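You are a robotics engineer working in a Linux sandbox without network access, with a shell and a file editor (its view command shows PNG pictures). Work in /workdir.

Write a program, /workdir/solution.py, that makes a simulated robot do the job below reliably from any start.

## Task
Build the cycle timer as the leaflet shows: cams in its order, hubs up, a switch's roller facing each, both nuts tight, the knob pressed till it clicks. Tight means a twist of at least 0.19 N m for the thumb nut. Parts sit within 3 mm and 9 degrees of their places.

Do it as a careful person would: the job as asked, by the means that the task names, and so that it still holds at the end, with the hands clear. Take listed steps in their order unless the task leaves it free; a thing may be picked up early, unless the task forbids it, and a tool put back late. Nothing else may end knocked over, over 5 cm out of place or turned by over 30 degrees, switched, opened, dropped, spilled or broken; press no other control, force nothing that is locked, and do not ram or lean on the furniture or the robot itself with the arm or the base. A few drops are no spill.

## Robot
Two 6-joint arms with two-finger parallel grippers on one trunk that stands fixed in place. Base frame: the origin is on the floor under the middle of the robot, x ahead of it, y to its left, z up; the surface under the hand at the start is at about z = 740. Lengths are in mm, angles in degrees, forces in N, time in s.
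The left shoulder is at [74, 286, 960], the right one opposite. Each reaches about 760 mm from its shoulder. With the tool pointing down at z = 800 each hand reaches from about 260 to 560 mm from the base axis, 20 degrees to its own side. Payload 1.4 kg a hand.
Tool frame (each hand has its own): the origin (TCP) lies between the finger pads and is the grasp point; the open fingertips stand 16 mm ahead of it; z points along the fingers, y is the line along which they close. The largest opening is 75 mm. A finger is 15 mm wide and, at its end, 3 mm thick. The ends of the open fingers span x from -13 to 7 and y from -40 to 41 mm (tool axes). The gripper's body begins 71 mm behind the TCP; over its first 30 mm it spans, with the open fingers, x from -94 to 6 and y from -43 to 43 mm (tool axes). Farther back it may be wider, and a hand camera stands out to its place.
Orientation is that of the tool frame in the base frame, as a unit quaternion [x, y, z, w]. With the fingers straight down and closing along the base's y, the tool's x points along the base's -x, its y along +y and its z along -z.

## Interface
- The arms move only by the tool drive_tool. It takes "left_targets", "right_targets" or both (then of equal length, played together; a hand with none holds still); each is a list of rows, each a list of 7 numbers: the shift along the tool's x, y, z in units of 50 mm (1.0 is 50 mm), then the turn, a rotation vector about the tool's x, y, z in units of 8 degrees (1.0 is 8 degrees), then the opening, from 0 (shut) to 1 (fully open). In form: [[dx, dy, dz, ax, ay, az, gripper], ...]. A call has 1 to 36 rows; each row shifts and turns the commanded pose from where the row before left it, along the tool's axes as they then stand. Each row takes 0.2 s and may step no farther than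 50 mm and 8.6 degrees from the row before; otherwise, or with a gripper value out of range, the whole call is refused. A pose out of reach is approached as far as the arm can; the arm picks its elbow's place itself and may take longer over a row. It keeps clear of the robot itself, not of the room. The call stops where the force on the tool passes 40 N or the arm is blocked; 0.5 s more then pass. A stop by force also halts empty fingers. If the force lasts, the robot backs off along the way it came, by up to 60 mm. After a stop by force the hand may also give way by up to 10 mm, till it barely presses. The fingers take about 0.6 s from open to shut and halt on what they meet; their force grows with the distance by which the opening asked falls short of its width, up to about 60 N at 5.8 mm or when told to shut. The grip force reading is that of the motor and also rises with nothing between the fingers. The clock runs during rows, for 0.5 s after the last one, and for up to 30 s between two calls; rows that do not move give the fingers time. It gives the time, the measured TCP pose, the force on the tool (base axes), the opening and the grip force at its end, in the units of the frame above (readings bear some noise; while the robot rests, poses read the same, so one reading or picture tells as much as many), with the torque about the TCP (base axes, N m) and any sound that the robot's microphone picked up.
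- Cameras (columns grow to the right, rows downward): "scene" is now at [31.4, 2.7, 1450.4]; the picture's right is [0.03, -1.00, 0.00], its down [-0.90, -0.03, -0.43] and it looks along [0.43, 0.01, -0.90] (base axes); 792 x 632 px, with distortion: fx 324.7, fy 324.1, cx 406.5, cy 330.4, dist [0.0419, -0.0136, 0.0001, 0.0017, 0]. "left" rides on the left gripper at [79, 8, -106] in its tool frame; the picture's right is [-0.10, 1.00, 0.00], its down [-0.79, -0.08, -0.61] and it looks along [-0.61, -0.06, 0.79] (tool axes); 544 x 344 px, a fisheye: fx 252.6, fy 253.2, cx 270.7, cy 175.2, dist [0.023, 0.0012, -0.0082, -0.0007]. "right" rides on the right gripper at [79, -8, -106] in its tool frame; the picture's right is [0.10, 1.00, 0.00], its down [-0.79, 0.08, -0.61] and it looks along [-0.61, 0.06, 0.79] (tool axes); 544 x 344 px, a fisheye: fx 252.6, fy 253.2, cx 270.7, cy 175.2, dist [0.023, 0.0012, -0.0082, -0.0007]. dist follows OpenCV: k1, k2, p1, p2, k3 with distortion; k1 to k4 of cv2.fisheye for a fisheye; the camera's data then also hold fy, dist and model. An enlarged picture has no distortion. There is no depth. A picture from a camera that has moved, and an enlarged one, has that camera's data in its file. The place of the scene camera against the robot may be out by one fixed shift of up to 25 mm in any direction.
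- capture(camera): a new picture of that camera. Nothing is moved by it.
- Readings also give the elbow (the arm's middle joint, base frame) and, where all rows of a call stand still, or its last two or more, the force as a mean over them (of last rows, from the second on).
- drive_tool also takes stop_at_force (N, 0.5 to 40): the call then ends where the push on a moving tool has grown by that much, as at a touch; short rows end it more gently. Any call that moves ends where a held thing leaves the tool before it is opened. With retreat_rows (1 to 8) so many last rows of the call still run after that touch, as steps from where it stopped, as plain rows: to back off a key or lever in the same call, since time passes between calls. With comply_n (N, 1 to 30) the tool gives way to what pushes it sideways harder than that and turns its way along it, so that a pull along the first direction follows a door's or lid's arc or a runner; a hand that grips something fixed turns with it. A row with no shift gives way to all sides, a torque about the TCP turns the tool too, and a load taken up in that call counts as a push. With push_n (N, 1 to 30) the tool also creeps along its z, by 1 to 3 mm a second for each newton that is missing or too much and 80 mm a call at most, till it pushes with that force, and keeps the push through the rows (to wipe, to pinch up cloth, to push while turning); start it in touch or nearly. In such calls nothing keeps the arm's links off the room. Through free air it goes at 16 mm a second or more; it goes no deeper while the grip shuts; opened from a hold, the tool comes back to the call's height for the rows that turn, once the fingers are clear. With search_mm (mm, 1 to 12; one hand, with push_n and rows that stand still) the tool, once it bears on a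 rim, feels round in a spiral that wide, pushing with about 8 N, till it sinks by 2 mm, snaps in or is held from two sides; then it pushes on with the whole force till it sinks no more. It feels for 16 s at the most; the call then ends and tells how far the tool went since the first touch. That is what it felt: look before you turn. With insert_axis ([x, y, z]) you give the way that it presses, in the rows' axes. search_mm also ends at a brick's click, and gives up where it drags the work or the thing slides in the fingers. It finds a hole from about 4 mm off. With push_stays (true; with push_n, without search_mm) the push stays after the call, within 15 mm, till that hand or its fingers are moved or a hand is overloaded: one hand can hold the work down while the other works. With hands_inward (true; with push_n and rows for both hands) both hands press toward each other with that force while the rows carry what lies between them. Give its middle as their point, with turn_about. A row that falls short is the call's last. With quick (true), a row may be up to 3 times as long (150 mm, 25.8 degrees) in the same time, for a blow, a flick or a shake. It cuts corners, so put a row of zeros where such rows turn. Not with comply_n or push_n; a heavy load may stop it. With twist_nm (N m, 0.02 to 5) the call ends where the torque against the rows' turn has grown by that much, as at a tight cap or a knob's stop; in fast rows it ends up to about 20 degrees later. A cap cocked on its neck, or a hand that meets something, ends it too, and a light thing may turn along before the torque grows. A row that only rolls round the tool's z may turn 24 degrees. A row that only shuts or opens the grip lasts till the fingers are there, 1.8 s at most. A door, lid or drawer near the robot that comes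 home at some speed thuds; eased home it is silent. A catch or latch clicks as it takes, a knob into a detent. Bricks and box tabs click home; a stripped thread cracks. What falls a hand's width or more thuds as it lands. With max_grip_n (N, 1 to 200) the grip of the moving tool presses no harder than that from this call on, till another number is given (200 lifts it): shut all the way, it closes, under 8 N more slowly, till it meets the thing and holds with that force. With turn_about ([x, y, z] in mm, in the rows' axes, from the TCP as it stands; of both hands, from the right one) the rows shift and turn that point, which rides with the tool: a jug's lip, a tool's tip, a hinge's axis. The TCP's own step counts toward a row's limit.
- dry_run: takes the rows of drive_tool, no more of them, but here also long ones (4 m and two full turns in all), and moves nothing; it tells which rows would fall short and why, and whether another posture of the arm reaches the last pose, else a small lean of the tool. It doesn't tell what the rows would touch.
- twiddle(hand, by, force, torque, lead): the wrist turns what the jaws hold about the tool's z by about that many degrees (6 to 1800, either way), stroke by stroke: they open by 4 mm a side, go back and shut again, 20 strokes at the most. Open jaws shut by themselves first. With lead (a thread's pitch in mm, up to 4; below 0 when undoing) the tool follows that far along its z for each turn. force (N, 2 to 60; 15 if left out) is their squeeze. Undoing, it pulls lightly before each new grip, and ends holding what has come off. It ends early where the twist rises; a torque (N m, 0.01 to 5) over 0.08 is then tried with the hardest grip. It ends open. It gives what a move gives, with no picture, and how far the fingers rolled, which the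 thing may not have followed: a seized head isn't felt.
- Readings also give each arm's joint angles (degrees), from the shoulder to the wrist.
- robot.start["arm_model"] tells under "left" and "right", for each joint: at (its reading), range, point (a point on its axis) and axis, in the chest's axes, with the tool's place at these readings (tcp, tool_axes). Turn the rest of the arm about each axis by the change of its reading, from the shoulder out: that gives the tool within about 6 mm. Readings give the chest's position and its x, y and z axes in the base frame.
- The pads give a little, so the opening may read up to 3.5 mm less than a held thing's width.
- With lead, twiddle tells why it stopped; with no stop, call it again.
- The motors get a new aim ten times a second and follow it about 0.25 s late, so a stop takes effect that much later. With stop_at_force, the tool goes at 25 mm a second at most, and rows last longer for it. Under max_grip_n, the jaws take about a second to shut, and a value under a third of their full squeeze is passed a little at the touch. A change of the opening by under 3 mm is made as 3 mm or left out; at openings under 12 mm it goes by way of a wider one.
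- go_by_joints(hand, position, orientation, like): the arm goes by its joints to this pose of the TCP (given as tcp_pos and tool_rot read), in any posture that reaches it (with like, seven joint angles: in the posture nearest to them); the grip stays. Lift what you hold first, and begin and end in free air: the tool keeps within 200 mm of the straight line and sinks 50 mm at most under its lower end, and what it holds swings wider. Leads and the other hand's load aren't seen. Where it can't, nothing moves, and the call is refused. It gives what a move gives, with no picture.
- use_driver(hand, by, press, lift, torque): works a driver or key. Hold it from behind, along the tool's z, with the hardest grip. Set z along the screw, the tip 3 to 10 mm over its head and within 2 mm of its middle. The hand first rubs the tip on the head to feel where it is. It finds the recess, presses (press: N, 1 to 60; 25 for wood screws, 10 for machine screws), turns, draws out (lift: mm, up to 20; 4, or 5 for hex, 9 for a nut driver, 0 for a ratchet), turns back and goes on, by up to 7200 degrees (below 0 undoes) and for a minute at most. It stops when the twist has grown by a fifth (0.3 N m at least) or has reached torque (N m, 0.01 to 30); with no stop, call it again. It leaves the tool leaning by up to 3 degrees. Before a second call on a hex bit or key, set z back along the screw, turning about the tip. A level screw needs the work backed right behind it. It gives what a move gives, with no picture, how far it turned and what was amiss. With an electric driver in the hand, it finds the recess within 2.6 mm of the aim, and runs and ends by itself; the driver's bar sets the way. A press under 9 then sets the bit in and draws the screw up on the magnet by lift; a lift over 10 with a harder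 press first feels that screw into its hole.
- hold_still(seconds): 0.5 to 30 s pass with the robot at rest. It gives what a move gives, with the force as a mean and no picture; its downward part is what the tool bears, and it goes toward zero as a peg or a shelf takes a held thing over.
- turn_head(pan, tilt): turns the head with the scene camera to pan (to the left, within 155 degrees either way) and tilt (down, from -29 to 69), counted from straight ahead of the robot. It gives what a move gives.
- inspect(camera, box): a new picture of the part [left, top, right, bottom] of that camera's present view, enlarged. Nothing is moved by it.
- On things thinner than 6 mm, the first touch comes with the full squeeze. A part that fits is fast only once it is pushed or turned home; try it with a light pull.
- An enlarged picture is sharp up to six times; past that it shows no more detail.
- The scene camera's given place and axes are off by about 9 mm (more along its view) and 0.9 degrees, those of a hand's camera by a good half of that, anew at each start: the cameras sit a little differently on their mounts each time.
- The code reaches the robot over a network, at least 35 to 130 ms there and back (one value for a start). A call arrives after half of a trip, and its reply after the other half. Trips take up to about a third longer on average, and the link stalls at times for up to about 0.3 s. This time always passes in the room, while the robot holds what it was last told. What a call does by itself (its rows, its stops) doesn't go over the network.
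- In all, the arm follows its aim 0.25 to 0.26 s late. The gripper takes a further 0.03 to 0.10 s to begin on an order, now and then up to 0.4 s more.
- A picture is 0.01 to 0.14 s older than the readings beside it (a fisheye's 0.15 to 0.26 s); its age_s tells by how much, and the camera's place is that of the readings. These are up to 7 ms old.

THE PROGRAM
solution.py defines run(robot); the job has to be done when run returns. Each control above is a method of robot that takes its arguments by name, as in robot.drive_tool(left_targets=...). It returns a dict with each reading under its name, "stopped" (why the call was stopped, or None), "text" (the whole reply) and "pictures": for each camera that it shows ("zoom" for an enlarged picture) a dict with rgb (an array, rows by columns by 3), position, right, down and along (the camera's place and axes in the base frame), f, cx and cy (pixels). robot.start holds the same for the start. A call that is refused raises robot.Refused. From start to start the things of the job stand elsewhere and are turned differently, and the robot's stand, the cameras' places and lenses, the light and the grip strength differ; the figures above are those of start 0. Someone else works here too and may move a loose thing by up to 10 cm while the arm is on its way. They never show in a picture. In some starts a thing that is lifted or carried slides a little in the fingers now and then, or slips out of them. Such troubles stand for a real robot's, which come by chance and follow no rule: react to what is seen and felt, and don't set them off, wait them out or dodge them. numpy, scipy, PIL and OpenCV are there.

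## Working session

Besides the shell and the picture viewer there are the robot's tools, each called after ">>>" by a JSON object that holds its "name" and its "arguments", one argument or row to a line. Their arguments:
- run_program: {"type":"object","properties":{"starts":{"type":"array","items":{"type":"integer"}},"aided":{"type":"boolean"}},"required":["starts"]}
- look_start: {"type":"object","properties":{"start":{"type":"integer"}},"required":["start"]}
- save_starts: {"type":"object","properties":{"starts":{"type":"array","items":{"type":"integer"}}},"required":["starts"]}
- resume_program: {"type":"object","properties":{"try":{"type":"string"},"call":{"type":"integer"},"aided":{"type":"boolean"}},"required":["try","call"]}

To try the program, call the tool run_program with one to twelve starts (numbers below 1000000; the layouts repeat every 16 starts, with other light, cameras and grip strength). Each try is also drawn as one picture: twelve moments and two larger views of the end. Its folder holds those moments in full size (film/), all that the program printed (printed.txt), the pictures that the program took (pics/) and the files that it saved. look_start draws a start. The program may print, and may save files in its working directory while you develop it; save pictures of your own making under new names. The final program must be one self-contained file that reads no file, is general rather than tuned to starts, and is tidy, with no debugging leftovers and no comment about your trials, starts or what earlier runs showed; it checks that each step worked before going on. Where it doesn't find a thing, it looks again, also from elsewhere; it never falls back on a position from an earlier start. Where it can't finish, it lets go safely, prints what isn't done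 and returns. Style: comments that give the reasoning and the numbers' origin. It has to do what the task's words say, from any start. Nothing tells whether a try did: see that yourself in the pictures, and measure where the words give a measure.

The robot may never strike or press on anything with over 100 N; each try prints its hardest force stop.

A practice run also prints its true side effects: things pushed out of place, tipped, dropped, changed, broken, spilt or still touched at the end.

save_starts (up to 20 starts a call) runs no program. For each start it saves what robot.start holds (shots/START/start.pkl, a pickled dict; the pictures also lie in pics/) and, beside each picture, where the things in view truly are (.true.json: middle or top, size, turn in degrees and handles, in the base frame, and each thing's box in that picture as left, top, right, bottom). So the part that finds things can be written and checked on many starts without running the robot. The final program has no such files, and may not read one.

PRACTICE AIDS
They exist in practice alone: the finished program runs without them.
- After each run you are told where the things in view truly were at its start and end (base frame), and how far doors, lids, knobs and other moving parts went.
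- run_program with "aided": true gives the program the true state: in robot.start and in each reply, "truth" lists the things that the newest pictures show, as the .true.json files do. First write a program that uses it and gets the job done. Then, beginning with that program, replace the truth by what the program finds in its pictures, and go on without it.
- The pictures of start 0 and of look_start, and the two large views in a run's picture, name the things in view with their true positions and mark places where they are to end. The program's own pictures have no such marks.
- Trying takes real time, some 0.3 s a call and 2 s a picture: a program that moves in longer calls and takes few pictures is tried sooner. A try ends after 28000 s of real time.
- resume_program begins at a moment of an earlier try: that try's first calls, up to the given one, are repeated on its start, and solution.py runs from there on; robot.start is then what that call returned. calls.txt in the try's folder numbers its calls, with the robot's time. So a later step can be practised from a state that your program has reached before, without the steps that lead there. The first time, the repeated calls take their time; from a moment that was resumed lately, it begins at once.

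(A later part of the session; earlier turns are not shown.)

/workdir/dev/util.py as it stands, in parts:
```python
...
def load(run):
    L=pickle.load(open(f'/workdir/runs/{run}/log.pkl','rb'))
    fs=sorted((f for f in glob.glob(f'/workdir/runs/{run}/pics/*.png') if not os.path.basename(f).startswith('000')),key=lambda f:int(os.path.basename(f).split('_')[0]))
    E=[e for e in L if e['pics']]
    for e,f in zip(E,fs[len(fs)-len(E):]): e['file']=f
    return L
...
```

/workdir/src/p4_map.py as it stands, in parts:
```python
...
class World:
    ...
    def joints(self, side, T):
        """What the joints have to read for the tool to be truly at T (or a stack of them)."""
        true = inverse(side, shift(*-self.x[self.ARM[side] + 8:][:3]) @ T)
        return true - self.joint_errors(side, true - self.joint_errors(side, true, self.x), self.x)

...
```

```bash
cd /workdir; for f in runs/02[0-5]*/dbg.txt; do grep -A3 "TEXT" $f | grep -E "TEXT|settle" | sed "s#^#$(basename $(dirname $f)) #" | cut -c1-260; done | head -40; cat dev/dbg*.py | head -120
```

```text
020_start0  146  231.3 TEXT drive_tool heard: snap
020_start12  149  226.8 TEXT drive_tool heard: snap
020_start9  154  231.9 TEXT drive_tool heard: snap
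022_start33  902 1490.7 TEXT drive_tool heard: snap
022_start34  667 1147.1 TEXT drive_tool left hand out of reach, approached as far as the arm can: row 1 (row 1: the arm can't take that pose from this posture; short by 0.0 mm and 3.0 degrees)
022_start34 1077 1930.0 TEXT drive_tool heard: snap
022_start36 1229 1934.7 TEXT drive_tool heard: snap
023_start10   66  117.5 TEXT drive_tool heard: thud
023_start10   93  150.6 TEXT drive_tool heard: thud
023_start10  140  212.0 TEXT drive_tool heard: thud
023_start15  148  213.9 TEXT drive_tool heard: thud
023_start3  181  283.9 TEXT drive_tool heard: thud
023_start3  201  315.8 TEXT drive_tool heard: thud
023_start3  221  344.1 TEXT drive_tool heard: thud
023_start3  241  372.1 TEXT drive_tool heard: thud
023_start5  135  225.7 TEXT drive_tool heard: thud
023_start5  155  255.9 TEXT drive_tool heard: thud
023_start5  182  289.7 TEXT drive_tool heard: thud
023_start6   92  132.9 TEXT drive_tool heard: thud, thud
023_start6  119  167.7 TEXT drive_tool heard: thud
023_start6  146  202.7 TEXT drive_tool heard: thud
023_start8   66  118.0 TEXT drive_tool heard: thud
023_start8  126  206.4 TEXT drive_tool heard: thud
023_start8  153  238.2 TEXT drive_tool heard: thud
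023_start8  181  267.9 TEXT drive_tool heard: thud
024_start48  909 1525.9 TEXT drive_tool heard: snap
024_start50  968 1590.2 TEXT drive_tool heard: snap
024_start53  840 1335.8 TEXT drive_tool heard: snap
024_start54  797 1242.5 TEXT drive_tool heard: snap
024_start55  886 1424.1 TEXT drive_tool heard: snap
024_start56  822 1314.4 TEXT drive_tool heard: snap
024_start57  891 1390.5 TEXT drive_tool heard: snap
024_start58  795 1336.5 TEXT drive_tool heard: snap
024_start61  982 1553.5 TEXT drive_tool heard: snap
024_start62  971 1623.7 TEXT drive_tool heard: snap
024_start63  624  981.8 TEXT drive_tool heard: thud
025_start9   34   69.8 TEXT drive_tool left hand out of reach, approached as far as the arm can: row 10 (row 10: the arm would meet the robot's body; short by 4.0 mm and 2.0 degrees)
025_start9   37   73.9 settle [ 0.07 -0.26 -1.04  1.32  0.09 -2.01] droop [0.  0.  0.2 0.  0.  0. ] at [-26.  11. 154.  15.   0.  72.]
# ---- development helpers
import os, pickle, time, traceback
np.set_printoptions(precision=2, suppress=True, linewidth=200)
DBG = SimpleNamespace(n=0, k=0, time=0., t0=time.time(), log=None, views=[], joints=[], resume=None, stop=None, looks=True)
def dbg(*a):
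    if DBG.log is None: DBG.log = open('dbg.txt', 'w'); os.makedirs('ov', exist_ok=True)
    line = '%4d %6.1f ' % (DBG.n, DBG.time) + ' '.join('%.2f' % x if isinstance(x, float) else str(x) for x in a)
    DBG.log.write(line + '\n'); DBG.log.flush()
def dbg_call(control, arguments, reply):
    DBG.k += bool(reply.get('pictures')); DBG.n += 1; DBG.time = reply.get('time', DBG.time)
    if reply.get('stopped'): dbg('STOPPED', control, reply['stopped'], '|', reply['text'][:300].replace('\n', ' '))
    for l in reply.get('text', '').split('\n'):
        if any(w in l for w in ('sound', 'short', 'heard', 'click', 'thud', 'crack')): dbg('TEXT', control, l[:300])
def dbg_fit(name, view, shape, fit, screens=(), *more):
    dbg('fit', name, 'score %.2f n %d' % (fit.score, fit.count), *more)
    im = view.rgb.copy()
    P = visible_edges(shape, fit.T, view, screens)[0]
    if len(P):
        for u, v in view.pixels(apply(fit.T, P)): cv2.circle(im, (int(u * 16), int(v * 16)), 10, (255, 0, 255), -1, cv2.LINE_AA, 4)
    cv2.imwrite('ov/%04d_%s.jpg' % (DBG.n, name.replace(' ', '_')), im[:, :, ::-1])
    DBG.views.append(dict(n=DBG.n, k=DBG.k, name=name, T=fit.T, score=fit.score, camera=view.camera, q=view.q, width=view.width, lens={k: v for k, v in view.lens.items() if k != 'rgb'}))
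def dbg_joints(arm):
    DBG.joints.append(np.r_[DBG.n, SIDE[arm.side], arm.q, arm.aim - arm.q, arm.read('force'), arm.read('ft_torque')])
def dbg_look(b, arm):
    if DBG.looks:
        view = arm.look(apply(arm.tool, level(arc(55, count=8), 10)))
        cv2.imwrite('ov/%04d_look.jpg' % DBG.n, view.rgb[:, :, ::-1])
def dbg_checkpoint(b, label=''):
    w = b.world; things = [w.leaflet] + w.things
    dbg('==== STEP', 17 - len(b.steps), b.steps[0][0], label, 'real %.0f cpu %.0f' % (time.time() - DBG.t0, time.process_time()))
    st = dict(n=DBG.n, w={k: v for k, v in vars(w).items() if k not in ('things', 'leaflet', 'frame', 'platform')},
              things=[{k: v for k, v in vars(t).items() if k != 'kind'} for t in things],
              arms={s: {k: (things.index(v) if k == 'load' and v else v) for k, v in vars(a).items() if k not in ('link', 'world')} for s, a in b.arms.items()},
              cams=[n for n, _ in b.steps if n.endswith(' cam')], left=len(b.steps), readings={k: v for k, v in b.link.readings.items() if k not in ('pictures', 'truth')})
    pickle.dump(st, open('ck%02d%s.pkl' % (17 - len(b.steps), label), 'wb'))
    if DBG.stop is not None and 17 - len(b.steps) >= DBG.stop and not label: raise Trouble('dev stop')
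def dbg_start(robot):
    if not DBG.resume: return robot.start
    st = pickle.load(open(DBG.resume, 'rb'))
    return {**st['readings'], 'pictures': {s: st['arms'][s]['lens'] for s in SIDE}}
def dbg_restore(b):
    if not DBG.resume: return None
    st = pickle.load(open(DBG.resume, 'rb')); w = b.world; things = [w.leaflet] + w.things; DBG.n = st['n']
    vars(w).update(st['w'])
    for t, d in zip(things, st['things']): vars(t).update(d)
    for s, d in st['arms'].items():
        vars(b.arms[s]).update(d)
        if d['load']: b.arms[s].load = things[d['load']]
    if w.named('top plate')[0].seat is not None: w.frame.kind = CLOSED_FRAME
    b.steps = seats_in_order(['blue cam'] * (5 - len(st['cams'])) + st['cams'])[-st['left']:]
    return True
def dbg_end(b):
    dbg('END', 'steps left', len(b.steps or []), 'real %.0f cpu %.0f' % (time.time() - DBG.t0, time.process_time()), '')
    w = b.world; dbg('state', w.x[:11], w.x[11:22], w.x[22:29])
    np.save('joints.npy', np.array(DBG.joints))
    pickle.dump(DBG.views + [DBG.k], open('views.pkl', 'wb'))
    print('steps left', len(b.steps or []), 'sim %.0f real %.0f cpu %.0f' % (DBG.time, time.time() - DBG.t0, time.process_time()))
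```

```bash
cd /workdir; cat src/p3_parts.py
```

```text
# ---------------------------------------------------------------------------- the kit
# All sizes were measured in close pictures. A part's origin is on its underside, and its
# x axis points at the flat of its D hole (a switch's: away from its roller), so every
# part ends up turned like the frame. The frame's origin is on top of its base, and its x
# axis runs from the shaft to the pins.

SHAFT_X, SHAFT_TOP = -20.2, 88.6
PINS_X, PINS_Y, PINS_TOP = 27., 11., 64.
POSTS_X, POSTS_TOP, STUDS_TOP = 68., 64.5, 78.2
BASE_HEIGHT, LAYER = 30., 11.
CAM_LOBES = {'blue': ((0, 60), (180, 240)), 'green': ((60, 150), (240, 300)),
             'yellow': ((150, 180), (300, 360)), 'red': ((0, 150), (180, 330)),
             'white': ((30, 60), (120, 150), (210, 300))}
LEAFLET_WIDTH, LEAFLET_HEIGHT, LEAFLET_SLOPE = 428., 307., 60.
# The top of the platform that the robot's arms stand on; it can overhang the table.
PLATFORM, PLATFORM_HALF = shift(41.5, 0, 856), np.array([121.5, 435.])


def frame_shape(closed=False):
    """Once the top plate is on, it hides much of the frame and has to stand in for that."""
    shape = Shape(0., 2.)
    shape.block(rect(-82, 82, -42, 42), -2, 0, foot=0)      # the base is a lid on a smaller box
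    shape.edge(level(rect(-78, 78, -38, 38), -BASE_HEIGHT), True, .5)
    shape.prism(rect(-78, 78, -38, 38), -BASE_HEIGHT, -2)
    if closed:
        shape.block(rect(-78, 78, -17, 17), POSTS_TOP, POSTS_TOP + 3)
    for side in (-1, 1):
        shape.rod(5.5, 0, POSTS_TOP, (side * POSTS_X, 0))
        shape.rod(3., POSTS_TOP, STUDS_TOP, (side * POSTS_X, 0), top=.5, foot=0)
        shape.rod(1.95, 0, PINS_TOP - 4, (PINS_X, side * PINS_Y), top=0, foot=0)
        for end in (-1, 1):
            shape.circle(4.2, .3, (73. * end, 33. * side), .5)
    axis = (SHAFT_X, 0)
    section = arc(5., 60, 300, 10, axis)
    shape.limb(5., 0, 84, axis, 60, 300)
    for corner in section[[0, -1]]:
        shape.edge([[*corner, 0], [*corner, 84]], weight=.7)
    shape.lump(np.vstack([level(section, 0), level(section, 84),
                          level(arc(2.7, count=8, at=axis), SHAFT_TOP)]))
    shape.circle(2.7, SHAFT_TOP, axis, .5)
    shape.rod(4.45, 0, 7.3, (6., 33.))      # the pawl's post and arm
    shape.block(np.array([[-18, 27.5], [1, 30.25], [1, 34.45], [-18, 31.7]]), 1, 5.5, foot=0)
    return shape


def d_hole(z, shape=None):
    shape = shape or Shape(z)
    rim = level(arc(5.52, 60, 300, 9), z)
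    shape.edge(rim, gap=.8)
    shape.edge(rim[[-1, 0]], gap=.5)
    return shape


def cam_outline(lobes):
    """For each lobe its own outline, with ramps of 5 degrees, and the valley after it."""
    pieces = []
    for (start, end), (after, _) in zip(lobes, lobes[1:] + ((lobes[0][0] + 360, 0),)):
        pieces.append(np.vstack([arc(18.65, start, start, 1),
                                 arc(22.15, start + 5, end - 5, (end - start) // 5),
                                 arc(18.65, end, end, 1)]))
        pieces.append(arc(18.65, end, after, (after - end) // 5 + 1)[1:-1])
    return pieces


def cam_shape(lobes):
    shape, pieces = Shape(8.), cam_outline(lobes)
    shape.edge(level(np.vstack(pieces), 8), True)
    shape.edge(level(np.vstack(pieces), 0), True, .6)
    for lobe, (start, end), (after, _) in zip(pieces[::2], lobes, lobes[1:] + lobes[:1]):
        shape.prism(lobe, 0, 8)
        shape.limb(22.15, 0, 8, start=start + 5, end=end - 5)
        shape.limb(18.65, 0, 8, start=end, end=end + (after - end) % 360)
        for corner in lobe[[1, -2]]:
            shape.edge([[*corner, 0], [*corner, 8]], weight=.7)
    shape.prism(arc(18.65, count=24), 0, 8)
    shape.rod(10., 8, LAYER)
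    return d_hole(0, d_hole(LAYER, shape))


def ratchet_shape():
    shape = Shape(8., .9)
    teeth = np.vstack([arc(radius, a + lag, a + lag, 1)
                       for a in range(0, 360, 10) for radius, lag in ((25., 0), (23.4, 6.7))])
    shape.edge(level(teeth, 8), True)
    shape.edge(level(teeth, 0), True, .6)
    shape.prism(arc(24., count=24), 0, 8)
    return d_hole(0, d_hole(8, shape))


def dial_shape():
    shape = Shape(8.)
    shape.rod(26., 0, 8)
    return d_hole(0, d_hole(8, shape))


def pinned_shape(height):
    """The spacer, and the body of a switch: 18 by 36, but their edges are rounded off."""
    shape = Shape(height)
    shape.block(rect(-8.9, 8.9, -17.9, 17.9), 0, height)
    for y, z in product((-PINS_Y, PINS_Y), (0, height)):
        shape.circle(2.55, z, (0, y), gap=.8)
    return shape


def switch_shape():
    shape = pinned_shape(LAYER)
    for y in (-11, 0, 11):
        terminal = rect(9, 18, y - 3.1, y + 3.1)
        shape.edge(level(terminal, 6.1))
        shape.prism(terminal, 5.3, 6.1)
    shape.rod(2.65, 1.8, 8.2, (-21., -6.), foot=.7)
    lever = np.array([[-9.5, 15], [-19, -4]])
    shape.edge(level(lever, 8.5), weight=.3)
    shape.prism(np.vstack([lever - (.4, 0), lever + (.4, 0)]), 2.5, 8.5)
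    return shape


def plate_shape():
    shape = Shape(3., 2.)
    shape.block(rect(-78, 78, -17, 17), 0, 3)
    for x, radius in ((-POSTS_X, 3.55), (POSTS_X, 3.55), (SHAFT_X, 5.7)):
        shape.circle(radius, 3, (x, 0), gap=.8)
    return shape


def nut_shape():
    shape = Shape(17., .8)
    shape.rod(12.32, 7, 17, foot=.8)
    shape.rod(6.9, 0, 7, top=0)
    shape.circle(3.24, 17, gap=.5)
    shape.circle(4.4, 0, gap=.7)
    return shape


def knob_shape():
    shape = Shape(20.4, .8)
    shape.rod(12.66, 0, 18.4, top=.6, foot=1)
    shape.circle(10.86, 20.4, weight=.4)
    shape.circle(5.3, 0, gap=.6)
    shape.lump(np.vstack([level(arc(12.66, count=24), 18.4), level(arc(10.86, count=24), 20.4)]))
    return shape


def leaflet_shape():
    """The board's rim, the panels' grid and the large drawing from above. The board lies
    in the x, y plane as one reads it, with the origin at the middle of its foot."""
    shape = Shape(0., 6.)
    shape.edge(level(rect(-LEAFLET_WIDTH / 2, LEAFLET_WIDTH / 2, 0, LEAFLET_HEIGHT), 0), True)
    shape.edge(level(rect(54, 192, 11, 81), 0), True, 2.)
    shape.edge(level(rect(58, 188, 31, 60), 0), True)
    for y in (96.5, 186, 275):
        shape.edge([[-205, y, 0], [205, y, 0]], weight=.4)
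    return shape


@lru_cache(maxsize=None)
def fingers_shape(width):
    """The fingers in tool axes: wedges whose backs run up at about 45 degrees. The edges
    are those that the hand's own camera sees against the table."""
    shape = Shape(0., 1.5)
    for side in (1, -1):
        def placed(corners):
            return (np.array(corners, float) + (0, width / 2, 0)) * (1, side, 1)
        front = [[7, 2.85, 15.8], [6.8, 7.75, -11.1], [7, 19.7, -40], [7, 25, -66]]
        back = [[-5.7, 0, 16], [-26.3, .4, -10], [-48.8, 2.4, -33], [-94, 3, -56]]
        shape.edge(placed(front[:3]))
        shape.edge(placed([[7, 2.4, 16], [7, .5, 16]]), weight=2., gap=.4)
        shape.edge(placed([[6, 0, 16]] + back[:3]))
        for i in range(3):
            inner = [[7, 0, front[i][2]], [7, 0, front[i + 1][2]]]
            shape.lump(placed(front[i:i + 2] + back[i:i + 2] + inner))
    return shape


class Kind:
    """What is known of a kind of part before it is seen."""

    def __init__(self, name, shape, outline, height, face, colour, *, count=1, rest=0., repeats=360,
                 key=None, disc=False, rough=None, waist=3., grips_every=15, falls=()):
        self.name, self.shape, self.outline, self.height = name, shape, outline, height
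        self.face = face            # points on its top that show its colour
        self.colour = colour        # logs of red/green, blue/green and brightness, less the table's
        self.count = count
        self.rest = rest            # the height of its origin over the table
        self.repeats = repeats      # the turn after which it fits again; 0 if round
        self.key = key              # its hole for the shaft
        self.disc = disc            # whether only the hole tells how it is turned
        self.rough = rough or (shape, repeats)      # a plainer shape for the first search
        self.waist = waist          # the height at which the pads hold it
        self.grips_every = grips_every      # the turn from one way to grip it to the next
        self.radius = norm(outline, axis=1).max()
        self.least_score = .4       # of a close fit
        self.scale = 1. if self.radius < 50 else .4     # pixels to the mm in a search
        self.upright, self.lie = self, pose()
        self.lies = [self] + [self.fallen(*fall) for fall in falls]

    def fallen(self, tilt, balance):
        """The kind as it lies when it has tipped over by tilt; it is then found and gripped
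        like a kind of its own. Let go at less tilt than balance, it falls on toward upright."""
        lying, tipped = copy(self), pose(ry(tilt)) @ shift(z=-self.waist)
        low, high = (extreme(apply(tipped, self.shape.points), 0) for extreme in (np.min, np.max))
        lie = lying.lie = shift(z=-low[2]) @ tipped
        lying.height, lying.waist, lying.balance = high[2] - low[2], -low[2], balance
        lying.shape = MovedShape(self.shape, lie, lying.height)
        lying.face = apply(lie, level(self.face[:, :2], self.waist + 1))
        if tilt == 180:
            lying.outline = self.outline * (-1, 1)
            lying.rough = MovedShape(self.rough[0], lie, lying.height), self.rough[1]
            lying.key = self.key and MovedShape(d_hole(0), lie, lying.height)
        else:
            lying.outline = rect(low[0], high[0], low[1], high[1])
            lying.rough, lying.repeats, lying.grips_every = (lying.shape, 360), 360, 180
        return lying


def make_kinds():
    def ring(radius, z):
        return level(arc(radius, count=24), z)

    def discs(*rods):
        shape = Shape(8.)
        for rod in rods:
            shape.rod(*rod)
        return shape, 0
    strip = np.array([[x, y] for x in (-5, 5) for y in range(-15, 16, 3)])
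    tints = {'blue': (-.6, .7, -.5), 'green': (-.8, -.45, -.55), 'yellow': (.08, -1., -.25),
             'red': (1., 0, -.65), 'white': (-.05, .13, .2)}
    any_cam = discs((18.65, 0, 8), (10., 8, LAYER))
    any_cam[0].circle(22., 8)
    shaft_hole = Shape(3.)
    shaft_hole.circle(5.7, 3, (SHAFT_X, 0), gap=.8)
    flat = [(180, 68)]      # on its edge, a flat part balances at a tilt of 77 degrees or more
    kinds = [Kind(name + ' cam', cam_shape(lobes), np.vstack(cam_outline(lobes)), LAYER, ring(15, 8),
                  tints[name], key=d_hole(LAYER), rough=any_cam, falls=flat) for name, lobes in CAM_LOBES.items()]
    kinds += [
        Kind('frame', frame_shape(), rect(-82, 82, -42, 42), SHAFT_TOP,
             level(strip * (12, 2), 0), (-.08, .14, -.15), rest=BASE_HEIGHT),
        Kind('ratchet wheel', ratchet_shape(), arc(25.), 8., ring(15, 8), (-.08, .17, -.4),
             key=d_hole(8), disc=True, rough=discs((24.2, 0, 8)), falls=flat),
        Kind('dial', dial_shape(), arc(26.), 8., ring(10, 8), (-.03, .02, .15),
             key=d_hole(8), disc=True, rough=discs((26., 0, 8)), falls=flat),
        Kind('spacer', pinned_shape(8.), rect(-9, 9, -18, 18), 8., level(strip, 8),
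             (.43, -.42, -.55), repeats=180, grips_every=90, falls=[(90, 45)]),
        Kind('switch', switch_shape(), rect(-24, 18, -18, 18), LAYER, level(strip, LAYER),
             (-.06, .16, -1.2), count=5, rough=(pinned_shape(LAYER), 180), grips_every=180, falls=flat),
        Kind('top plate', plate_shape(), rect(-78, 78, -17, 17), 3.,
             level(strip[:, ::-1] * (4, 2), 3), (.07, -.44, -.3), key=shaft_hole, grips_every=180,
             rest=12.),     # it lies on two sticks
        Kind('thumb nut', nut_shape(), arc(12.3), 17., ring(8, 17), (.12, -.66, -.4), count=2, repeats=0,
             waist=12., falls=[(52, 10), (90, 22), (180, 110)]),        # at 52 it leans on its collar
        Kind('knob', knob_shape(), arc(12.7), 20.4, ring(7, 20.4), (-.06, .14, -1.3),
             repeats=0, waist=10., falls=[(90, 30), (180, 110)])]
    return {kind.name: kind for kind in kinds}


KINDS = make_kinds()
CLOSED_FRAME = copy(KINDS['frame'])
CLOSED_FRAME.shape = frame_shape(closed=True)


# ---------------------------------------------------------------------------- recognising

def colour_misfit(kind, T, view):
    """How far the colour at T is from the kind's; up to 1 is usual. Each point is compared
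    with the table just beside it, which takes out the light's cast and any shadow's edge."""
    bearing = kind.face[:, :2] / norm(kind.face[:, :2], axis=1)[:, None]
    beside = level(bearing * ((bearing @ kind.outline.T).max(1)[:, None] + 10), -kind.rest)
    uv = view.pixels(apply(T, np.stack([kind.face, beside])))
    own, table = sample(view.rgb, uv)[:, view.inside(uv, 0).all(0)] + 8.
    if len(own) < 5:
        return np.inf
    c = np.log(own / table)
    seen = np.median([c[:, 0] - c[:, 1], c[:, 2] - c[:, 1], c.mean(1)], axis=1)
    tint = .14 + .3 * norm(kind.colour[:2])
    return norm((seen - kind.colour) / (tint, tint, .45 + .3 * abs(kind.colour[2])))


def turns(kind, repeats, within=180., pixels=3.):
    """Yaws to try, spaced so that the rim moves by so many pixels of the search."""
    step = deg(pixels / kind.scale / kind.radius)
    count = int(min(within, repeats / 2) / step)
    return np.arange(-count, count + 1) * step


def round_search_scale(kind):
    """Coarse enough to blur a disc's teeth into a circle."""
    return .55 if kind.disc else kind.scale


def recognise_disc(kind, T, view, radius, turn, screens, leeway):
    """The rim gives a disc's place and the hole its turn. From afar the ratchet's rim is a
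    plain circle; close up its teeth, which repeat every 10 degrees, fix it better."""
    plain = kind.rough[0]
    rims = [fit_shape(plain, place, view, screens, leeway, 3.)
            for _, place in best_places(plain, T, view, radius, [0.], round_search_scale(kind), 2)]
    rims += [fit_shape(kind.shape, place, view, screens, leeway, 1.5)
             for _, place in best_places(kind.shape, T, view, radius, np.arange(-4, 5, 2.), 1.5, 1)]
    rim = max(rims, key=lambda fit: fit.score)
    keys = [fit_shape(kind.key, start, view, screens, (.4, .4, .2, .2, .2, 8), .7) for _, start
            in best_places(kind.key, rim.T, view, 1., np.arange(-turn, turn + 1, 4.), 4.)]
    place = max(keys, key=lambda fit: fit.score).T
    place[:3, 3] = rim.T[:3, 3]
    fit = max((fit_shape(kind.shape, place @ pose(rz(lag)), view, screens, leeway, .8)
               for lag in (0, -3.3, 3.3)), key=lambda fit: fit.score)
    fit.score = max(fit.score, rim.score)
    return fit


def right_way_round(kind, fit, view, screens, leeway, doubt=0.):
    """The plate and two of the cams look the same after half a turn, but for the shaft's hole.
    The other way round has to be better by doubt."""
    def merit(fit):
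        return fit.score + fit_shape(kind.key, fit.T, view, screens, [.3] * 6, .5).score
    turned = fit_shape(kind.shape, fit.T @ pose(rz(180)), view, screens, leeway, 1.5)
    return turned if merit(turned) > merit(fit) + doubt else fit


def recognise(kind, T, view, radius, turn=180., screens=(), leeway=(5, 5, 8, 2, 2, 6)):
    """The best fit of the kind within radius and turn of T."""
    if kind.disc:
        return recognise_disc(kind, T, view, radius, turn, screens, leeway)
    places = best_places(kind.shape, T, view, radius, turns(kind, kind.repeats, turn), 1.5 * kind.scale)
    fit = max((fit_shape(kind.shape, start, view, screens, leeway, 2.5 / kind.scale)
               for match, start in places if match >= min(.6 * places[0][0], places[0][0])),
              key=lambda fit: fit.score)
    return right_way_round(kind, fit, view, screens, leeway) if kind.key and turn > 90 else fit


def recognise_blindly(kind, T, view, screens):
    """For a camera whose pose is still off by centimetres and degrees."""
    leeway = (5, 5, 60, 7, 7, 6)
    fit = max((recognise(kind, pose(T[:3, :3], farther * T[:3, 3]), view, 80., 14., screens, leeway)
               for farther in np.arange(.82, 1.2, .045)), key=lambda fit: fit.score)
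    return nudge(kind.shape, fit, view, screens, leeway, [2.5] * 6)


def recognise_fallen(kind, T, view, radius, screens):
    """A part that has fallen may rest on or against something, higher and less level than T."""
    fit = recognise(kind, T, view, radius, 180., screens, (5, 5, 8, 1.5, 1.5, 6))
    if .2 < fit.score < .7:
        propped = nudge(kind.shape, fit, view, screens, (5, 5, 15, 6, 6, 6), (2, 2, 2, 5, 5, 3))
        if propped.score > fit.score + .08 and tilt_of(inv(T) @ propped.T) < 25:
            return propped
    return fit


def spot_parts(view, patch, half, sought, screens=(), ignore=lambda kind, T: False):
    """All that looks like what is sought on a square of the table about patch (a pose in the
    camera's axes), as (merit, kind, fit). Sought are (kind, height, whether it has fallen)."""
    found, peaks = [], {}
    for kind, rest, fallen in sought:
        shape, repeats = kind.rough
        if (shape, rest) not in peaks:
            peaks[shape, rest] = best_places(shape, patch @ shift(z=rest), view, half,
                                             turns(kind, repeats, pixels=4.5), round_search_scale(kind),
                                             16 if kind.radius < 50 else 3, 25.)
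        likely = [T for match, T in peaks[shape, rest]
                  if match > .15 and not ignore(kind, T) and colour_misfit(kind, T, view) < 1.5]
        for T in likely[:2 if fallen else kind.count + 2]:
            if fallen:
                fit = recognise_fallen(kind, T, view, 5 / kind.scale, screens)
            else:
                fit = recognise(kind, T, view, 5 / kind.scale, 180., screens, (5, 5, 8, 1, 1, 6))
            misfit = colour_misfit(kind, fit.T, view)
            whole = len(kind.shape.seen_from(inv(fit.T)[:3, 3])[0])
            # A fit that has to leave its height by a twentieth of its distance is the wrong size.
            lifted = abs((inv(patch) @ fit.T)[2, 3] - rest) / norm(fit.T[:3, 3])
            if fit.score > .35 and misfit < 1.3 and fit.count > .6 * whole and lifted < .05:
                found.append((fit.score - .15 * misfit, kind, fit))
    return found


def spot_platform(view, camera):
    """The platform's fit in a wide picture from a camera that may be 30 mm off."""
    shape = Shape(0., 8.)
    shape.edge(level(rect(-1, 1, -1, 1) * PLATFORM_HALF, 0), True)
    fit = max((fit_shape(shape, inv(camera) @ PLATFORM @ shift(*offset), view, (), (15, 15, 15, 1, 1, 1), 14.)
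               for offset in product((0, -18, 18), repeat=3)), key=lambda fit: fit.score)
    # Its own measures are known to a few millimetres only.
    fit.info = np.linalg.inv(np.linalg.pinv(fit.info) + np.diag(np.square([1.5, 3, 5, .5, .5, .1])))
    return fit


def leaflet_pose(x, y, yaw, table):
    """The board with its foot at x, y, leaning back toward yaw."""
    return pose(rz(yaw - 90) @ rx(LEAFLET_SLOPE), (x, y, table + 1))


def spot_leaflet(view, camera, table):
    """The leaflet's fit in a wide picture. It is the largest patch of print on white; about
    there it is tried at all places and turns, by where it bears ink and where it is blank."""
    grey = view.rgb.min(2).astype(np.float32)
    size = 2 * int(view.f / 44) + 1
    paper = np.minimum(*(cv2.morphologyEx(grey, cv2.MORPH_CLOSE, np.ones(box))
                         for box in ((size, 1), (1, size))))     # long gaps in a wall are no ink
    ink = (1 - grey / (paper + 1)) * (paper / np.percentile(paper, 98)) ** 2
    busiest = (-50, 200, 0)     # title and icons draw the print's middle up and to the left
    back, middle = inv(camera), apply(leaflet_pose(0, 0, 0, table), busiest)
    grid = level(np.mgrid[300:1200:10, -700:800:10].reshape(2, -1).T, middle[2])
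    density = cv2.GaussianBlur(np.clip(ink - .15, 0, .2), (0, 0), view.f / 8)
    centre = grid[np.argmax(sample(density, view.pixels(apply(back, grid))[None]))]
    corners = np.array([[-205.5 + 82.3 * (i % 5), 275 - 89.5 * (i // 5)] for i in range(10)])
    title = np.array([[x, 290] for x in range(-190, -20, 18)])
    rim = np.array([[x, y] for x in (-218, 218) for y in range(30, 300, 45)])
    inked = np.vstack([title, corners + (3, -9), corners[1:7] + (71, -9), corners + (32, -40),
                       [[-50, 30], [-50, 60]]])
    blank = np.vstack([title + (205, 3), rim, corners + (41, -88), [[-108, 50], [25, 50]]])
    marks = level(np.vstack([inked, blank]), 0)

    def best(yaw, centre, offsets, ink):
        at = leaflet_pose(0, 0, yaw, table)
        at[:3, 3] = centre - at[:3, :3] @ busiest
        seen = sample(ink, view.pixels(apply(back, apply(at, marks) + offsets[:, None])))
        scores = seen[:, :len(inked)].mean(1) - seen[:, len(inked):].mean(1)
        offset = offsets[np.argmax(scores)]
        return scores.max(), yaw, centre + offset, shift(*offset) @ at
    soft, sharp = (np.sqrt(cv2.GaussianBlur(ink, (0, 0), view.f / k) + .02) for k in (130, 260))
    flat = level(np.mgrid[-150:151:6, -150:151:6].reshape(2, -1).T, 0)
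    coarse = sorted((best(yaw, centre, flat, soft) for yaw in range(-70, 71, 3)), key=lambda b: -b[0])
    # The camera's own height is uncertain, so the second round also tries up and down.
    around = np.mgrid[-40:41:4, -16:17:4, -32:33:4].reshape(3, -1).T
    fine = [max((best(yaw + turn, centre, around, sharp) for turn in (-1.5, 0, 1.5)), key=lambda b: b[0])
            for _, yaw, centre, _ in coarse[:4]]
    fits = [fit_shape(leaflet_shape(), back @ b[3], view, (), (15, 15, 15, 2, 3, 3), 8.) for b in fine]
    return max(fits, key=lambda fit: fit.score)


def behind_leaflet(point, leaflet):
    """Whether the leaflet hides this point from a camera at the origin."""
    back = inv(leaflet)
    eye, point = back[:3, 3], apply(back, point)
    x, y, _ = eye + (point - eye) * eye[2] / (eye[2] - point[2])
    return abs(x) < LEAFLET_WIDTH / 2 and 0 < y < LEAFLET_HEIGHT and point[2] < 0


def read_cam_order(view, T):
    """Steps 3 to 7 each show their cam in the top right corner of the panel. Gives the
    cams' names from the bottom up, or None if the colours leave a doubt."""
    spot = level(np.vstack([arc(2.5, count=8), arc(5., count=16)]) * (1, .6), 0)
    tints = []
    for step in range(3, 8):
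        row, column = divmod(step - 1, 5)
        icon = T @ shift(-135.5 + 82.3 * column, 266 - 89.7 * row)
        own, paper = view.colours(apply(icon, spot)), view.colours(apply(icon, spot + (-55, -16, 0)))
        if min(len(own), len(paper)) < len(spot):
            return None
        c = np.log((np.median(own, 0) + 8) / (np.percentile(paper, 80, axis=0) + 8))
        tints.append([c[0] - c[1], c[2] - c[1]])
    printed = {'blue': (-.55, .7), 'green': (-.75, -.55), 'yellow': (.25, -1.1), 'red': (1.1, 0.),
               'white': (0., -.05)}
    orders = sorted((norm(np.array(tints) - [printed[name] for name in order]), order)
                    for order in permutations(printed))
    if orders[0][0] > .8 * orders[1][0]:
        return None
    return [name + ' cam' for name in orders[0][1]]
```

```bash
cd /workdir; cat src/p2_vision.py; python3 - <<'E'
import numpy as np, glob
for f in sorted(glob.glob('runs/024*/joints.npy')):
    j=np.load(f); print(f, j[:,4].max().round(), np.sort(j[:,4])[-30].round())
E
```

```text
# ---------------------------------------------------------------------------- pictures

FAINT = .06     # a step in brightness, as a share of the brightness, that is still an edge


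def to_pixels(lens, points):
    """Projects points given in the camera's axes, by OpenCV's lens models."""
    x, y, z = np.moveaxis(np.asarray(points, float), -1, 0)
    k = lens.get('dist')
    if lens.get('model') == 'fisheye':
        r = np.maximum(np.hypot(x, y), 1e-9)
        t = np.arctan2(r, z)
        s = t * (1 + k[0] * t ** 2 + k[1] * t ** 4 + k[2] * t ** 6 + k[3] * t ** 8) / r
        a, b = x * s, y * s
    else:
        z = np.maximum(z, 1e-3)
        a, b = x / z, y / z
        if lens.get('model'):
            r2 = np.minimum(a * a + b * b, 3.)
            s = 1 + k[0] * r2 + k[1] * r2 ** 2 + k[4] * r2 ** 3
            a, b = (a * s + 2 * k[2] * a * b + k[3] * (r2 + 2 * a * a),
                    b * s + k[2] * (r2 + 2 * b * b) + 2 * k[3] * a * b)
    return np.stack([lens['cx'] + lens['f'] * a, lens['cy'] + lens.get('fy', lens['f']) * b], -1)


def sample(image, uv):
    uv = uv.astype(np.float32)
    return cv2.remap(image, uv[..., 0], uv[..., 1], cv2.INTER_LINEAR)


def edge_tensor(rgb, blur):
    """Colour gradients as (xx, xy, yy), relative to the light so that shade counts alike."""
    image = cv2.GaussianBlur(rgb.astype(np.float32), (0, 0), blur)
    light = cv2.GaussianBlur(image.max(2), (0, 0), 3 * blur) + 40
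    gx, gy = cv2.Sobel(image, cv2.CV_32F, 1, 0), cv2.Sobel(image, cv2.CV_32F, 0, 1)
    gain = (float(np.hypot(blur, 1.)) * 2.5 / 8 / light) ** 2   # a sharp step reads its height
    return np.stack([(gx * gx).sum(2), (gx * gy).sum(2), (gy * gy).sum(2)], 2) * gain[..., None]


def edge_field(rgb, valid, spread=1.):
    """Edges as unit vectors of twice their angle: clutter then averages out."""
    J = edge_tensor(rgb, 1.)
    strength = J[..., 0] + J[..., 2] + (1.5 * FAINT) ** 2
    field = np.stack([J[..., 0] - J[..., 2], 2 * J[..., 1]], 2) * (valid / strength)[..., None]
    return cv2.GaussianBlur(field.astype(np.float32), (0, 0), spread)


class View:
    """A picture, with the camera that took it and the readings of that moment."""

    def __init__(self, picture, camera, q=None, width=None):
        self.lens, self.rgb, self.f = picture, picture['rgb'], picture['f']
        self.camera, self.q, self.width = camera, q, width
        axes = np.stack([picture['right'], picture['down'], picture['along']], 1)
        self.given_pose = pose(nearest_rotation(axes), picture['position'])
        self.tensors = {}

    def pixels(self, points):
        return to_pixels(self.lens, points)

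    def inside(self, uv, margin=3):
        size = np.array(self.rgb.shape[1::-1])
        return ((uv > margin) & (uv < size - 1 - margin)).all(-1)

    def colours(self, points):
        uv = self.pixels(points)
        return sample(self.rgb, uv[None])[0][self.inside(uv, 0)].astype(float)

    def from_above(self, T, z, half, scale):
        """The plane at height z over T, as a square map with scale pixels to the mm."""
        steps = np.arange(-int(half * scale), int(half * scale) + 1) / scale
        x, y = np.meshgrid(steps, steps)
        uv = self.pixels(apply(T, np.stack([x, y, np.full_like(x, z)], -1)))
        shrink = self.f / norm(T[:3, 3]) / scale
        rgb = cv2.GaussianBlur(self.rgb, (0, 0), .4 * shrink) if shrink > 1.3 else self.rgb
        return sample(rgb, uv), self.inside(uv, 3 + 2 * shrink)

    def nearest_edges(self, uv, normal, sigma):
        """Along each normal, the offset and strength of the likeliest edge."""
        blur = 1. if sigma < 3.5 else 2.
        if blur not in self.tensors:
            self.tensors[blur] = edge_tensor(self.rgb, blur)
        step = blur / 2
        count = int(np.ceil(2.5 * sigma / step)) + 1
        offsets = np.arange(-count, count + 1) * step
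        J = sample(self.tensors[blur], uv[:, None] + offsets[:, None] * normal[:, None])
        nx, ny = normal[:, :1], normal[:, 1:]
        power = np.maximum(J[..., 0] * nx * nx + 2 * J[..., 1] * nx * ny + J[..., 2] * ny * ny, 1e-12)
        g = np.sqrt(power)
        aligned = (power / (J[..., 0] + J[..., 2] + 1e-9)) ** 3
        merit = (power / (power + FAINT ** 2) * aligned * g ** .25)[:, 1:-1]
        merit = merit * ((g[:, 1:-1] >= g[:, :-2]) & (g[:, 1:-1] > g[:, 2:]))
        best = np.argmax(merit * np.exp(-.5 * (offsets[1:-1] / sigma) ** 2), 1)
        row = np.arange(len(uv))
        a, b, c = g[row, best], g[row, best + 1], g[row, best + 2]
        summit = np.clip(.5 * (a - c) / np.minimum(a - 2 * b + c, -1e-9), -1, 1)
        return offsets[best + 1] + step * summit, merit[row, best]


# ---------------------------------------------------------------------------- edge models

def arc(radius, start=0., end=360., count=None, at=(0., 0.)):
    angles = rad(np.linspace(start, end, count or max(3, round((end - start) / 8)),
                             endpoint=end - start < 360))
    return radius * np.stack([np.cos(angles), np.sin(angles)], 1) + at


def rect(x0, x1, y0, y1):
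    return np.array([[x0, y0], [x1, y0], [x1, y1], [x0, y1]], float)


def level(xy, z):
    return np.c_[xy, np.full(len(xy), z)]


class Shape:
    """The edges that a thing shows, as weighted points, and the convex lumps that hide."""

    def __init__(self, top, gap=1.2):
        self.top, self.gap = top, gap       # top: the height of the face that shows best
        self.points, self.tangents, self.weights = np.zeros((0, 3)), np.zeros((0, 3)), np.zeros(0)
        self.lumps, self.limbs = [], []

    def edge(self, corners, closed=False, weight=1., gap=None):
        corners = np.asarray(corners, float)
        if closed:
            corners = np.vstack([corners, corners[:1]])
        legs = np.diff(corners, axis=0)
        lengths = norm(legs, axis=1)
        run = np.r_[0, np.cumsum(lengths)]
        count = max(1, round(run[-1] / (gap or self.gap)))
        at = (np.arange(count) + .5) * run[-1] / count
        leg = np.searchsorted(run, at) - 1
        tangents = legs[leg] / lengths[leg, None]
        self.points = np.vstack([self.points, corners[leg] + tangents * (at - run[leg])[:, None]])
        self.tangents = np.vstack([self.tangents, tangents])
        self.weights = np.r_[self.weights, np.full(count, weight)]

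    def circle(self, radius, z, at=(0., 0.), weight=1., gap=None):
        self.edge(level(arc(radius, at=at), z), True, weight, gap or min(self.gap, radius / 2))

    def lump(self, corners):
        planes = np.unique(ConvexHull(corners).equations.round(5), axis=0).astype(np.float32)
        centre = np.mean(corners, axis=0)
        self.lumps.append((planes, centre, norm(corners - centre, axis=1).max()))

    def prism(self, xy, z0, z1):
        self.lump(np.vstack([level(xy, z0), level(xy, z1)]))

    def block(self, xy, z0, z1, foot=.6):
        self.edge(level(xy, z1), True)
        if foot:
            self.edge(level(xy, z0), True, foot)
            for corner in xy:
                self.edge([[*corner, z0], [*corner, z1]], weight=foot)
        self.prism(xy, z0, z1)

    def limb(self, radius, z0, z1, at=(0., 0.), start=0., end=360.):
        """The outline of a round side, whose place depends on where the eye is."""
        count = max(1, round((z1 - z0) / self.gap))
        self.limbs.append((at, radius, z0 + (np.arange(count) + .5) * (z1 - z0) / count, start, end))

    def rod(self, radius, z0, z1, at=(0., 0.), top=1., foot=.5):
        for z, weight in ((z1, top), (z0, foot)):
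            if weight:
                self.circle(radius, z, at, weight)
        self.limb(radius, z0, z1, at)
        self.prism(arc(radius, count=24 if radius > 8 else 10, at=at), z0, z1)

    def hides(self, points, eye, grow=-.12):
        """Which of the points have a lump between them and the eye."""
        hidden = np.zeros(len(points), bool)
        rays = eye - points
        rays /= norm(rays, axis=1)[:, None]
        for planes, centre, radius in self.lumps:
            aside = centre - points
            miss = (aside ** 2).sum(1) - np.maximum((aside * rays).sum(1), 0) ** 2
            near = np.flatnonzero((miss < (radius + 2 * abs(grow)) ** 2) & ~hidden)
            a = points[near].astype(np.float32) @ planes[:, :3].T + (planes[:, 3] - grow)
            b = (planes[:, :3] @ eye + planes[:, 3] - grow).astype(np.float32)
            t = a / (a - b + 1e-9)
            enter = np.where(a > 0, np.where(b < 0, t, 2), 0).max(1)
            hidden[near] = enter < np.where((a <= 0) & (b > 0), t, 1).min(1)
        return hidden

    def seen_from(self, eye):
        """Points, tangents and weights of the edges that the shape itself leaves in view."""
        points, tangents, weights = [self.points], [self.tangents], [self.weights]
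        for at, radius, z, start, end in self.limbs:
            dx, dy = eye[:2] - at
            if np.hypot(dx, dy) < 1.5 * radius:
                continue
            for side in (1, -1):
                angle = np.arctan2(dy, dx) + side * np.arccos(radius / np.hypot(dx, dy))
                if (deg(angle) - start) % 360 <= end - start:
                    xy = radius * np.array([np.cos(angle), np.sin(angle)]) + at
                    points.append(np.c_[np.tile(xy, (len(z), 1)), z])
                    tangents.append(np.tile([0, 0, 1.], (len(z), 1)))
                    weights.append(np.ones(len(z)))
        edges = [np.concatenate(a) for a in (points, tangents, weights)]
        shown = ~self.hides(edges[0], eye)
        return [a[shown] for a in edges]

    def stencil(self, eye, yaw, scale):
        """The edge field of the turned shape in a map of the plane of its top."""
        points, tangents, weights = self.seen_from(rz(-yaw) @ eye)
        points, tangents = points @ rz(yaw).T, tangents @ rz(yaw).T

        def drop(p):
            return (eye + (p - eye) * ((self.top - eye[2]) / (p[:, 2:] - eye[2])))[:, :2]
        xy = drop(points)
        along = (drop(points + .1 * tangents) - xy) / .1
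        weights = weights * np.minimum(norm(along, axis=1), 1)
        angle = 2 * np.arctan2(along[:, 0], -along[:, 1])
        half = int(np.ceil(abs(xy).max() * scale))
        column, row = (np.round(xy * scale).astype(int) + half).T
        stencil = np.zeros((2 * half + 1, 2 * half + 1, 2), np.float32)
        np.add.at(stencil, (row, column),
                  np.stack([np.cos(angle), np.sin(angle)], 1) * (weights / weights.sum())[:, None])
        return stencil


class MovedShape(Shape):
    """A shape as it stands at the pose T."""

    def __init__(self, shape, T, top):
        super().__init__(top)
        self.shape, self.T = shape, T

    def hides(self, points, eye, grow=-.12):
        return self.shape.hides(apply(inv(self.T), points), apply(inv(self.T), eye), grow)

    def seen_from(self, eye):
        points, tangents, weights = self.shape.seen_from(apply(inv(self.T), eye))
        return apply(self.T, points), tangents @ self.T[:3, :3].T, weights


def visible_edges(shape, T, view, screens=()):
    """The edges of the shape at T (in the camera's axes) that the picture should show.
    A screen is (shape, pose, margin) of something that may stand in front."""
    edges = shape.seen_from(inv(T)[:3, 3])
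    placed = apply(T, edges[0])
    shown = (placed[:, 2] > 10) & view.inside(view.pixels(placed))
    for screen, at, margin in screens:
        back = inv(at)
        shown[shown] = ~screen.hides(apply(back, placed[shown]), back[:3, 3], margin)
    return [a[shown] for a in edges]


def edge_normals(view, T, points, tangents):
    """Pixels and normals of the edges, and how little each is foreshortened (0 to 1)."""
    placed = apply(T, points)
    uv = view.pixels(placed)
    along = view.pixels(placed + .1 * tangents @ T[:3, :3].T) - uv
    length = norm(along, axis=1) + 1e-9
    normal = np.stack([along[:, 1], -along[:, 0]], 1) / length[:, None]
    return uv, normal, np.clip(length * placed[:, 2] / view.f / .1, 0, 1)


def fit_shape(shape, T, view, screens=(), leeway=(10, 10, 10, 3, 3, 10), reach=2.):
    """Pulls the shape from T onto the edges within reach (mm). The leeway is how far it is
    likely to be from T, in its own axes. The score is the share of its edges found."""
    prior, start = np.diag(1 / np.square(leeway)), T
    sigma, sigmas = reach * view.f / norm(T[:3, 3]) / 2, [1.2, 1., 1.]
    while sigma > 1.2:
        sigmas.insert(-3, sigma)
        sigma *= .7
    for turn, sigma in enumerate(sigmas):
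        if turn % 3 == 0:
            points, tangents, weights = visible_edges(shape, T, view, screens)
        if len(points) < 20:
            return SimpleNamespace(T=start, score=0., count=0, info=np.zeros((6, 6)))
        uv, normal, facing = edge_normals(view, T, points, tangents)
        offset, strength = view.nearest_edges(uv, normal, sigma)
        J = np.stack([((view.pixels(apply(T @ twist(d), points)) - uv) * normal).sum(1) / .01
                      for d in .01 * np.eye(6)], 1)
        home, step = untwist(inv(T) @ start), np.zeros(6)
        for _ in range(5):      # reweighted, so that stray edges lose their say
            w = weights * facing * strength / (1 + ((offset - J @ step) / (.6 * sigma)) ** 2) ** 2
            w /= 4 * sigma ** 2
            info = J.T @ (J * w[:, None])
            step = np.linalg.solve(info + prior, J.T @ (w * offset) + prior @ home)
        T = T @ twist(step)
    found = np.minimum(strength / .5, 1) * np.exp(-.5 * ((offset - J @ step) / .9) ** 2)
    return SimpleNamespace(T=T, info=info, count=len(points),
                           score=np.average(found, weights=weights * facing + 1e-9))


def polish(shape, fit, T, view, screens, leeway):
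    """Long edges that run side by side can hold a fit one edge off. So it is begun anew from
    T and from a little to each side of where it got to, and the best is kept."""
    found = pose(T[:3, :3] @ rz(yaw_of(inv(T) @ fit.T)), apply(T, (inv(T) @ fit.T)[:3, 3] * (1, 1, 0)))
    starts = [T] + [found @ shift(*step) for step in np.vstack([np.eye(3), -np.eye(3)]) * 2.5]
    return max(fit, *(fit_shape(shape, start, view, screens, leeway, 2.) for start in starts),
               key=lambda fit: fit.score)


def nudge(shape, fit, view, screens, leeway, steps):
    """Begins a fit anew from a step to each side, in shift, turn and range, till it gets no better."""
    while True:
        ray = fit.T[:3, 3] / norm(fit.T[:3, 3])
        starts = [shift(*share * leeway[2] * ray) @ fit.T for share in (-.3, -.15, .15, .3)]
        starts += [fit.T @ twist(step) for step in np.vstack([np.diag(steps), -np.diag(steps)])]
        nudged = max((fit_shape(shape, start, view, screens, leeway, 1.2 * steps[0]) for start in starts),
                     key=lambda fit: fit.score)
        if nudged.score < fit.score + .02:
            return fit
        fit = nudged


def best_places(shape, T, view, radius, yaws, scale=1.5, count=3, apart=4.):
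    """Tries the shape at all shifts up to radius and all the yaws from T; gives the best
    few as (score, pose), no two of them nearer than apart and turned alike."""
    eye = inv(T)[:3, 3]
    stencils = [shape.stencil(eye, yaw, scale) for yaw in yaws]
    reach, rim = int(radius * scale), max(map(len, stencils)) // 2
    field = edge_field(*view.from_above(T, shape.top, (reach + rim + .5) / scale, scale))
    peaks = []
    for yaw, stencil in zip(yaws, stencils):
        cut = slice(rim - len(stencil) // 2, len(field) - rim + len(stencil) // 2)
        scores = cv2.matchTemplate(field[cut, cut], stencil, cv2.TM_CCORR)
        for _ in range(count if apart > 10 else 1):
            _, score, _, spot = cv2.minMaxLoc(scores)
            peaks.append((score, (spot[0] - reach) / scale, (spot[1] - reach) / scale, yaw))
            cv2.circle(scores, spot, int(apart * scale), -1, -1)
    kept = []
    for score, x, y, yaw in sorted(peaks, reverse=True):
        if len(kept) < count and all(np.hypot(x - k[1], y - k[2]) > apart or
                                     (apart <= 10 and abs(wrap(yaw - k[3])) > 15) for k in kept):
            kept.append((score, x, y, yaw))
    return [(score, T @ pose(rz(yaw), (x, y, 0))) for score, x, y, yaw in kept]


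runs/024_start48/joints.npy 137.0 108.0
runs/024_start50/joints.npy 136.0 111.0
runs/024_start51/joints.npy 146.0 139.0
runs/024_start53/joints.npy 149.0 116.0
runs/024_start54/joints.npy 142.0 115.0
runs/024_start55/joints.npy 145.0 123.0
runs/024_start56/joints.npy 135.0 122.0
runs/024_start57/joints.npy 135.0 121.0
runs/024_start58/joints.npy 153.0 117.0
runs/024_start61/joints.npy 158.0 134.0
runs/024_start62/joints.npy 152.0 129.0
runs/024_start63/joints.npy 143.0 116.0
```

```bash
cd /workdir/dev; cat u3.py; cat m.py; cat ed.py; python3 m.py '024_start5[0345]' cols=4 w=300 measure_dial measure_ratchet_wheel
```

```text
import sys,pickle,numpy as np,types
from u2 import *
G=lib(); L=types.SimpleNamespace(**G); GG=L.fit_shape.__globals__
GG['dbg']=GG['dbg_fit']=lambda *a,**k:None
def world_of(ck):
    st=pickle.load(open('/workdir/runs/'+ck,'rb')); w=L.World(); things=[w.leaflet]+w.things
    vars(w).update(st['w'])
    for t,d in zip(things,st['things']):
        d=dict(d)
        if 'rest' in d: t.stance=L.shift(z=d.pop('rest'))
        vars(t).update(d)
    if w.named('top plate')[0].seat is not None: w.frame.kind=L.CLOSED_FRAME
    return w
def eyes_of(w): return L.Eyes(None,w,{s:types.SimpleNamespace(load=None,side=s) for s in L.SIDE})
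"""m.py RUN [w=400] [cols=3] pattern...  -> pics/a.png"""
import sys,glob,os
from util import montage,cv2
a=sys.argv[2:]; o=dict(x.split('=') for x in a if '=' in x); fs=[]
for p in a:
    if '=' not in p: fs+=sorted(glob.glob('/workdir/runs/%s/%s'%(sys.argv[1],p if '/' in p else 'ov/'+(p.zfill(4)+'*' if p.isdigit() else '*'+p+'*'))))
import numpy as np
def sq(i):
    n=max(i.shape[:2]); z=np.zeros((n,n,3),np.uint8); z[:i.shape[0],:i.shape[1]]=i; return z
ims=[cv2.imread(f)[:,:,::-1] for f in fs]
if len({i.shape for i in ims})>1: ims=[sq(i) for i in ims]
montage(ims,'a',min(len(ims),int(o.get('cols',3))),int(o.get('w',400)),[os.path.basename(f)[:-4] for f in fs]); print(len(fs))
def sub(f,a,b,n=1):
    import glob
    f=glob.glob('/workdir/src/p%s*.py'%f)[0] if isinstance(f,int) else f
    s=open(f).read(); assert s.count(a)>=1,(f,a); assert n==0 or s.count(a)==n,(f,a,s.count(a)); open(f,'w').write(s.replace(a,b))
def func(f,name,text):
    """replaces the def of that name (same indent) by text"""
    import glob,re
    f=glob.glob('/workdir/src/p%s*.py'%f)[0]; L=open(f).read().split('\n')
    i=[k for k,l in enumerate(L) if re.match(r'\s*def %s\('%name,l)]; assert len(i)==1,(name,i); i=i[0]
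    ind=len(L[i])-len(L[i].lstrip()); j=i+1
    while j<len(L) and (not L[j].strip() or len(L[j])-len(L[j].lstrip())>ind): j+=1
    while not L[j-1].strip(): j-=1
    new=text.strip('\n').split('\n') if text.strip() else []
    if not new:
        while j<len(L) and not L[j].strip(): j+=1
    open(f,'w').write('\n'.join(L[:i]+new+L[j:]))
10
```

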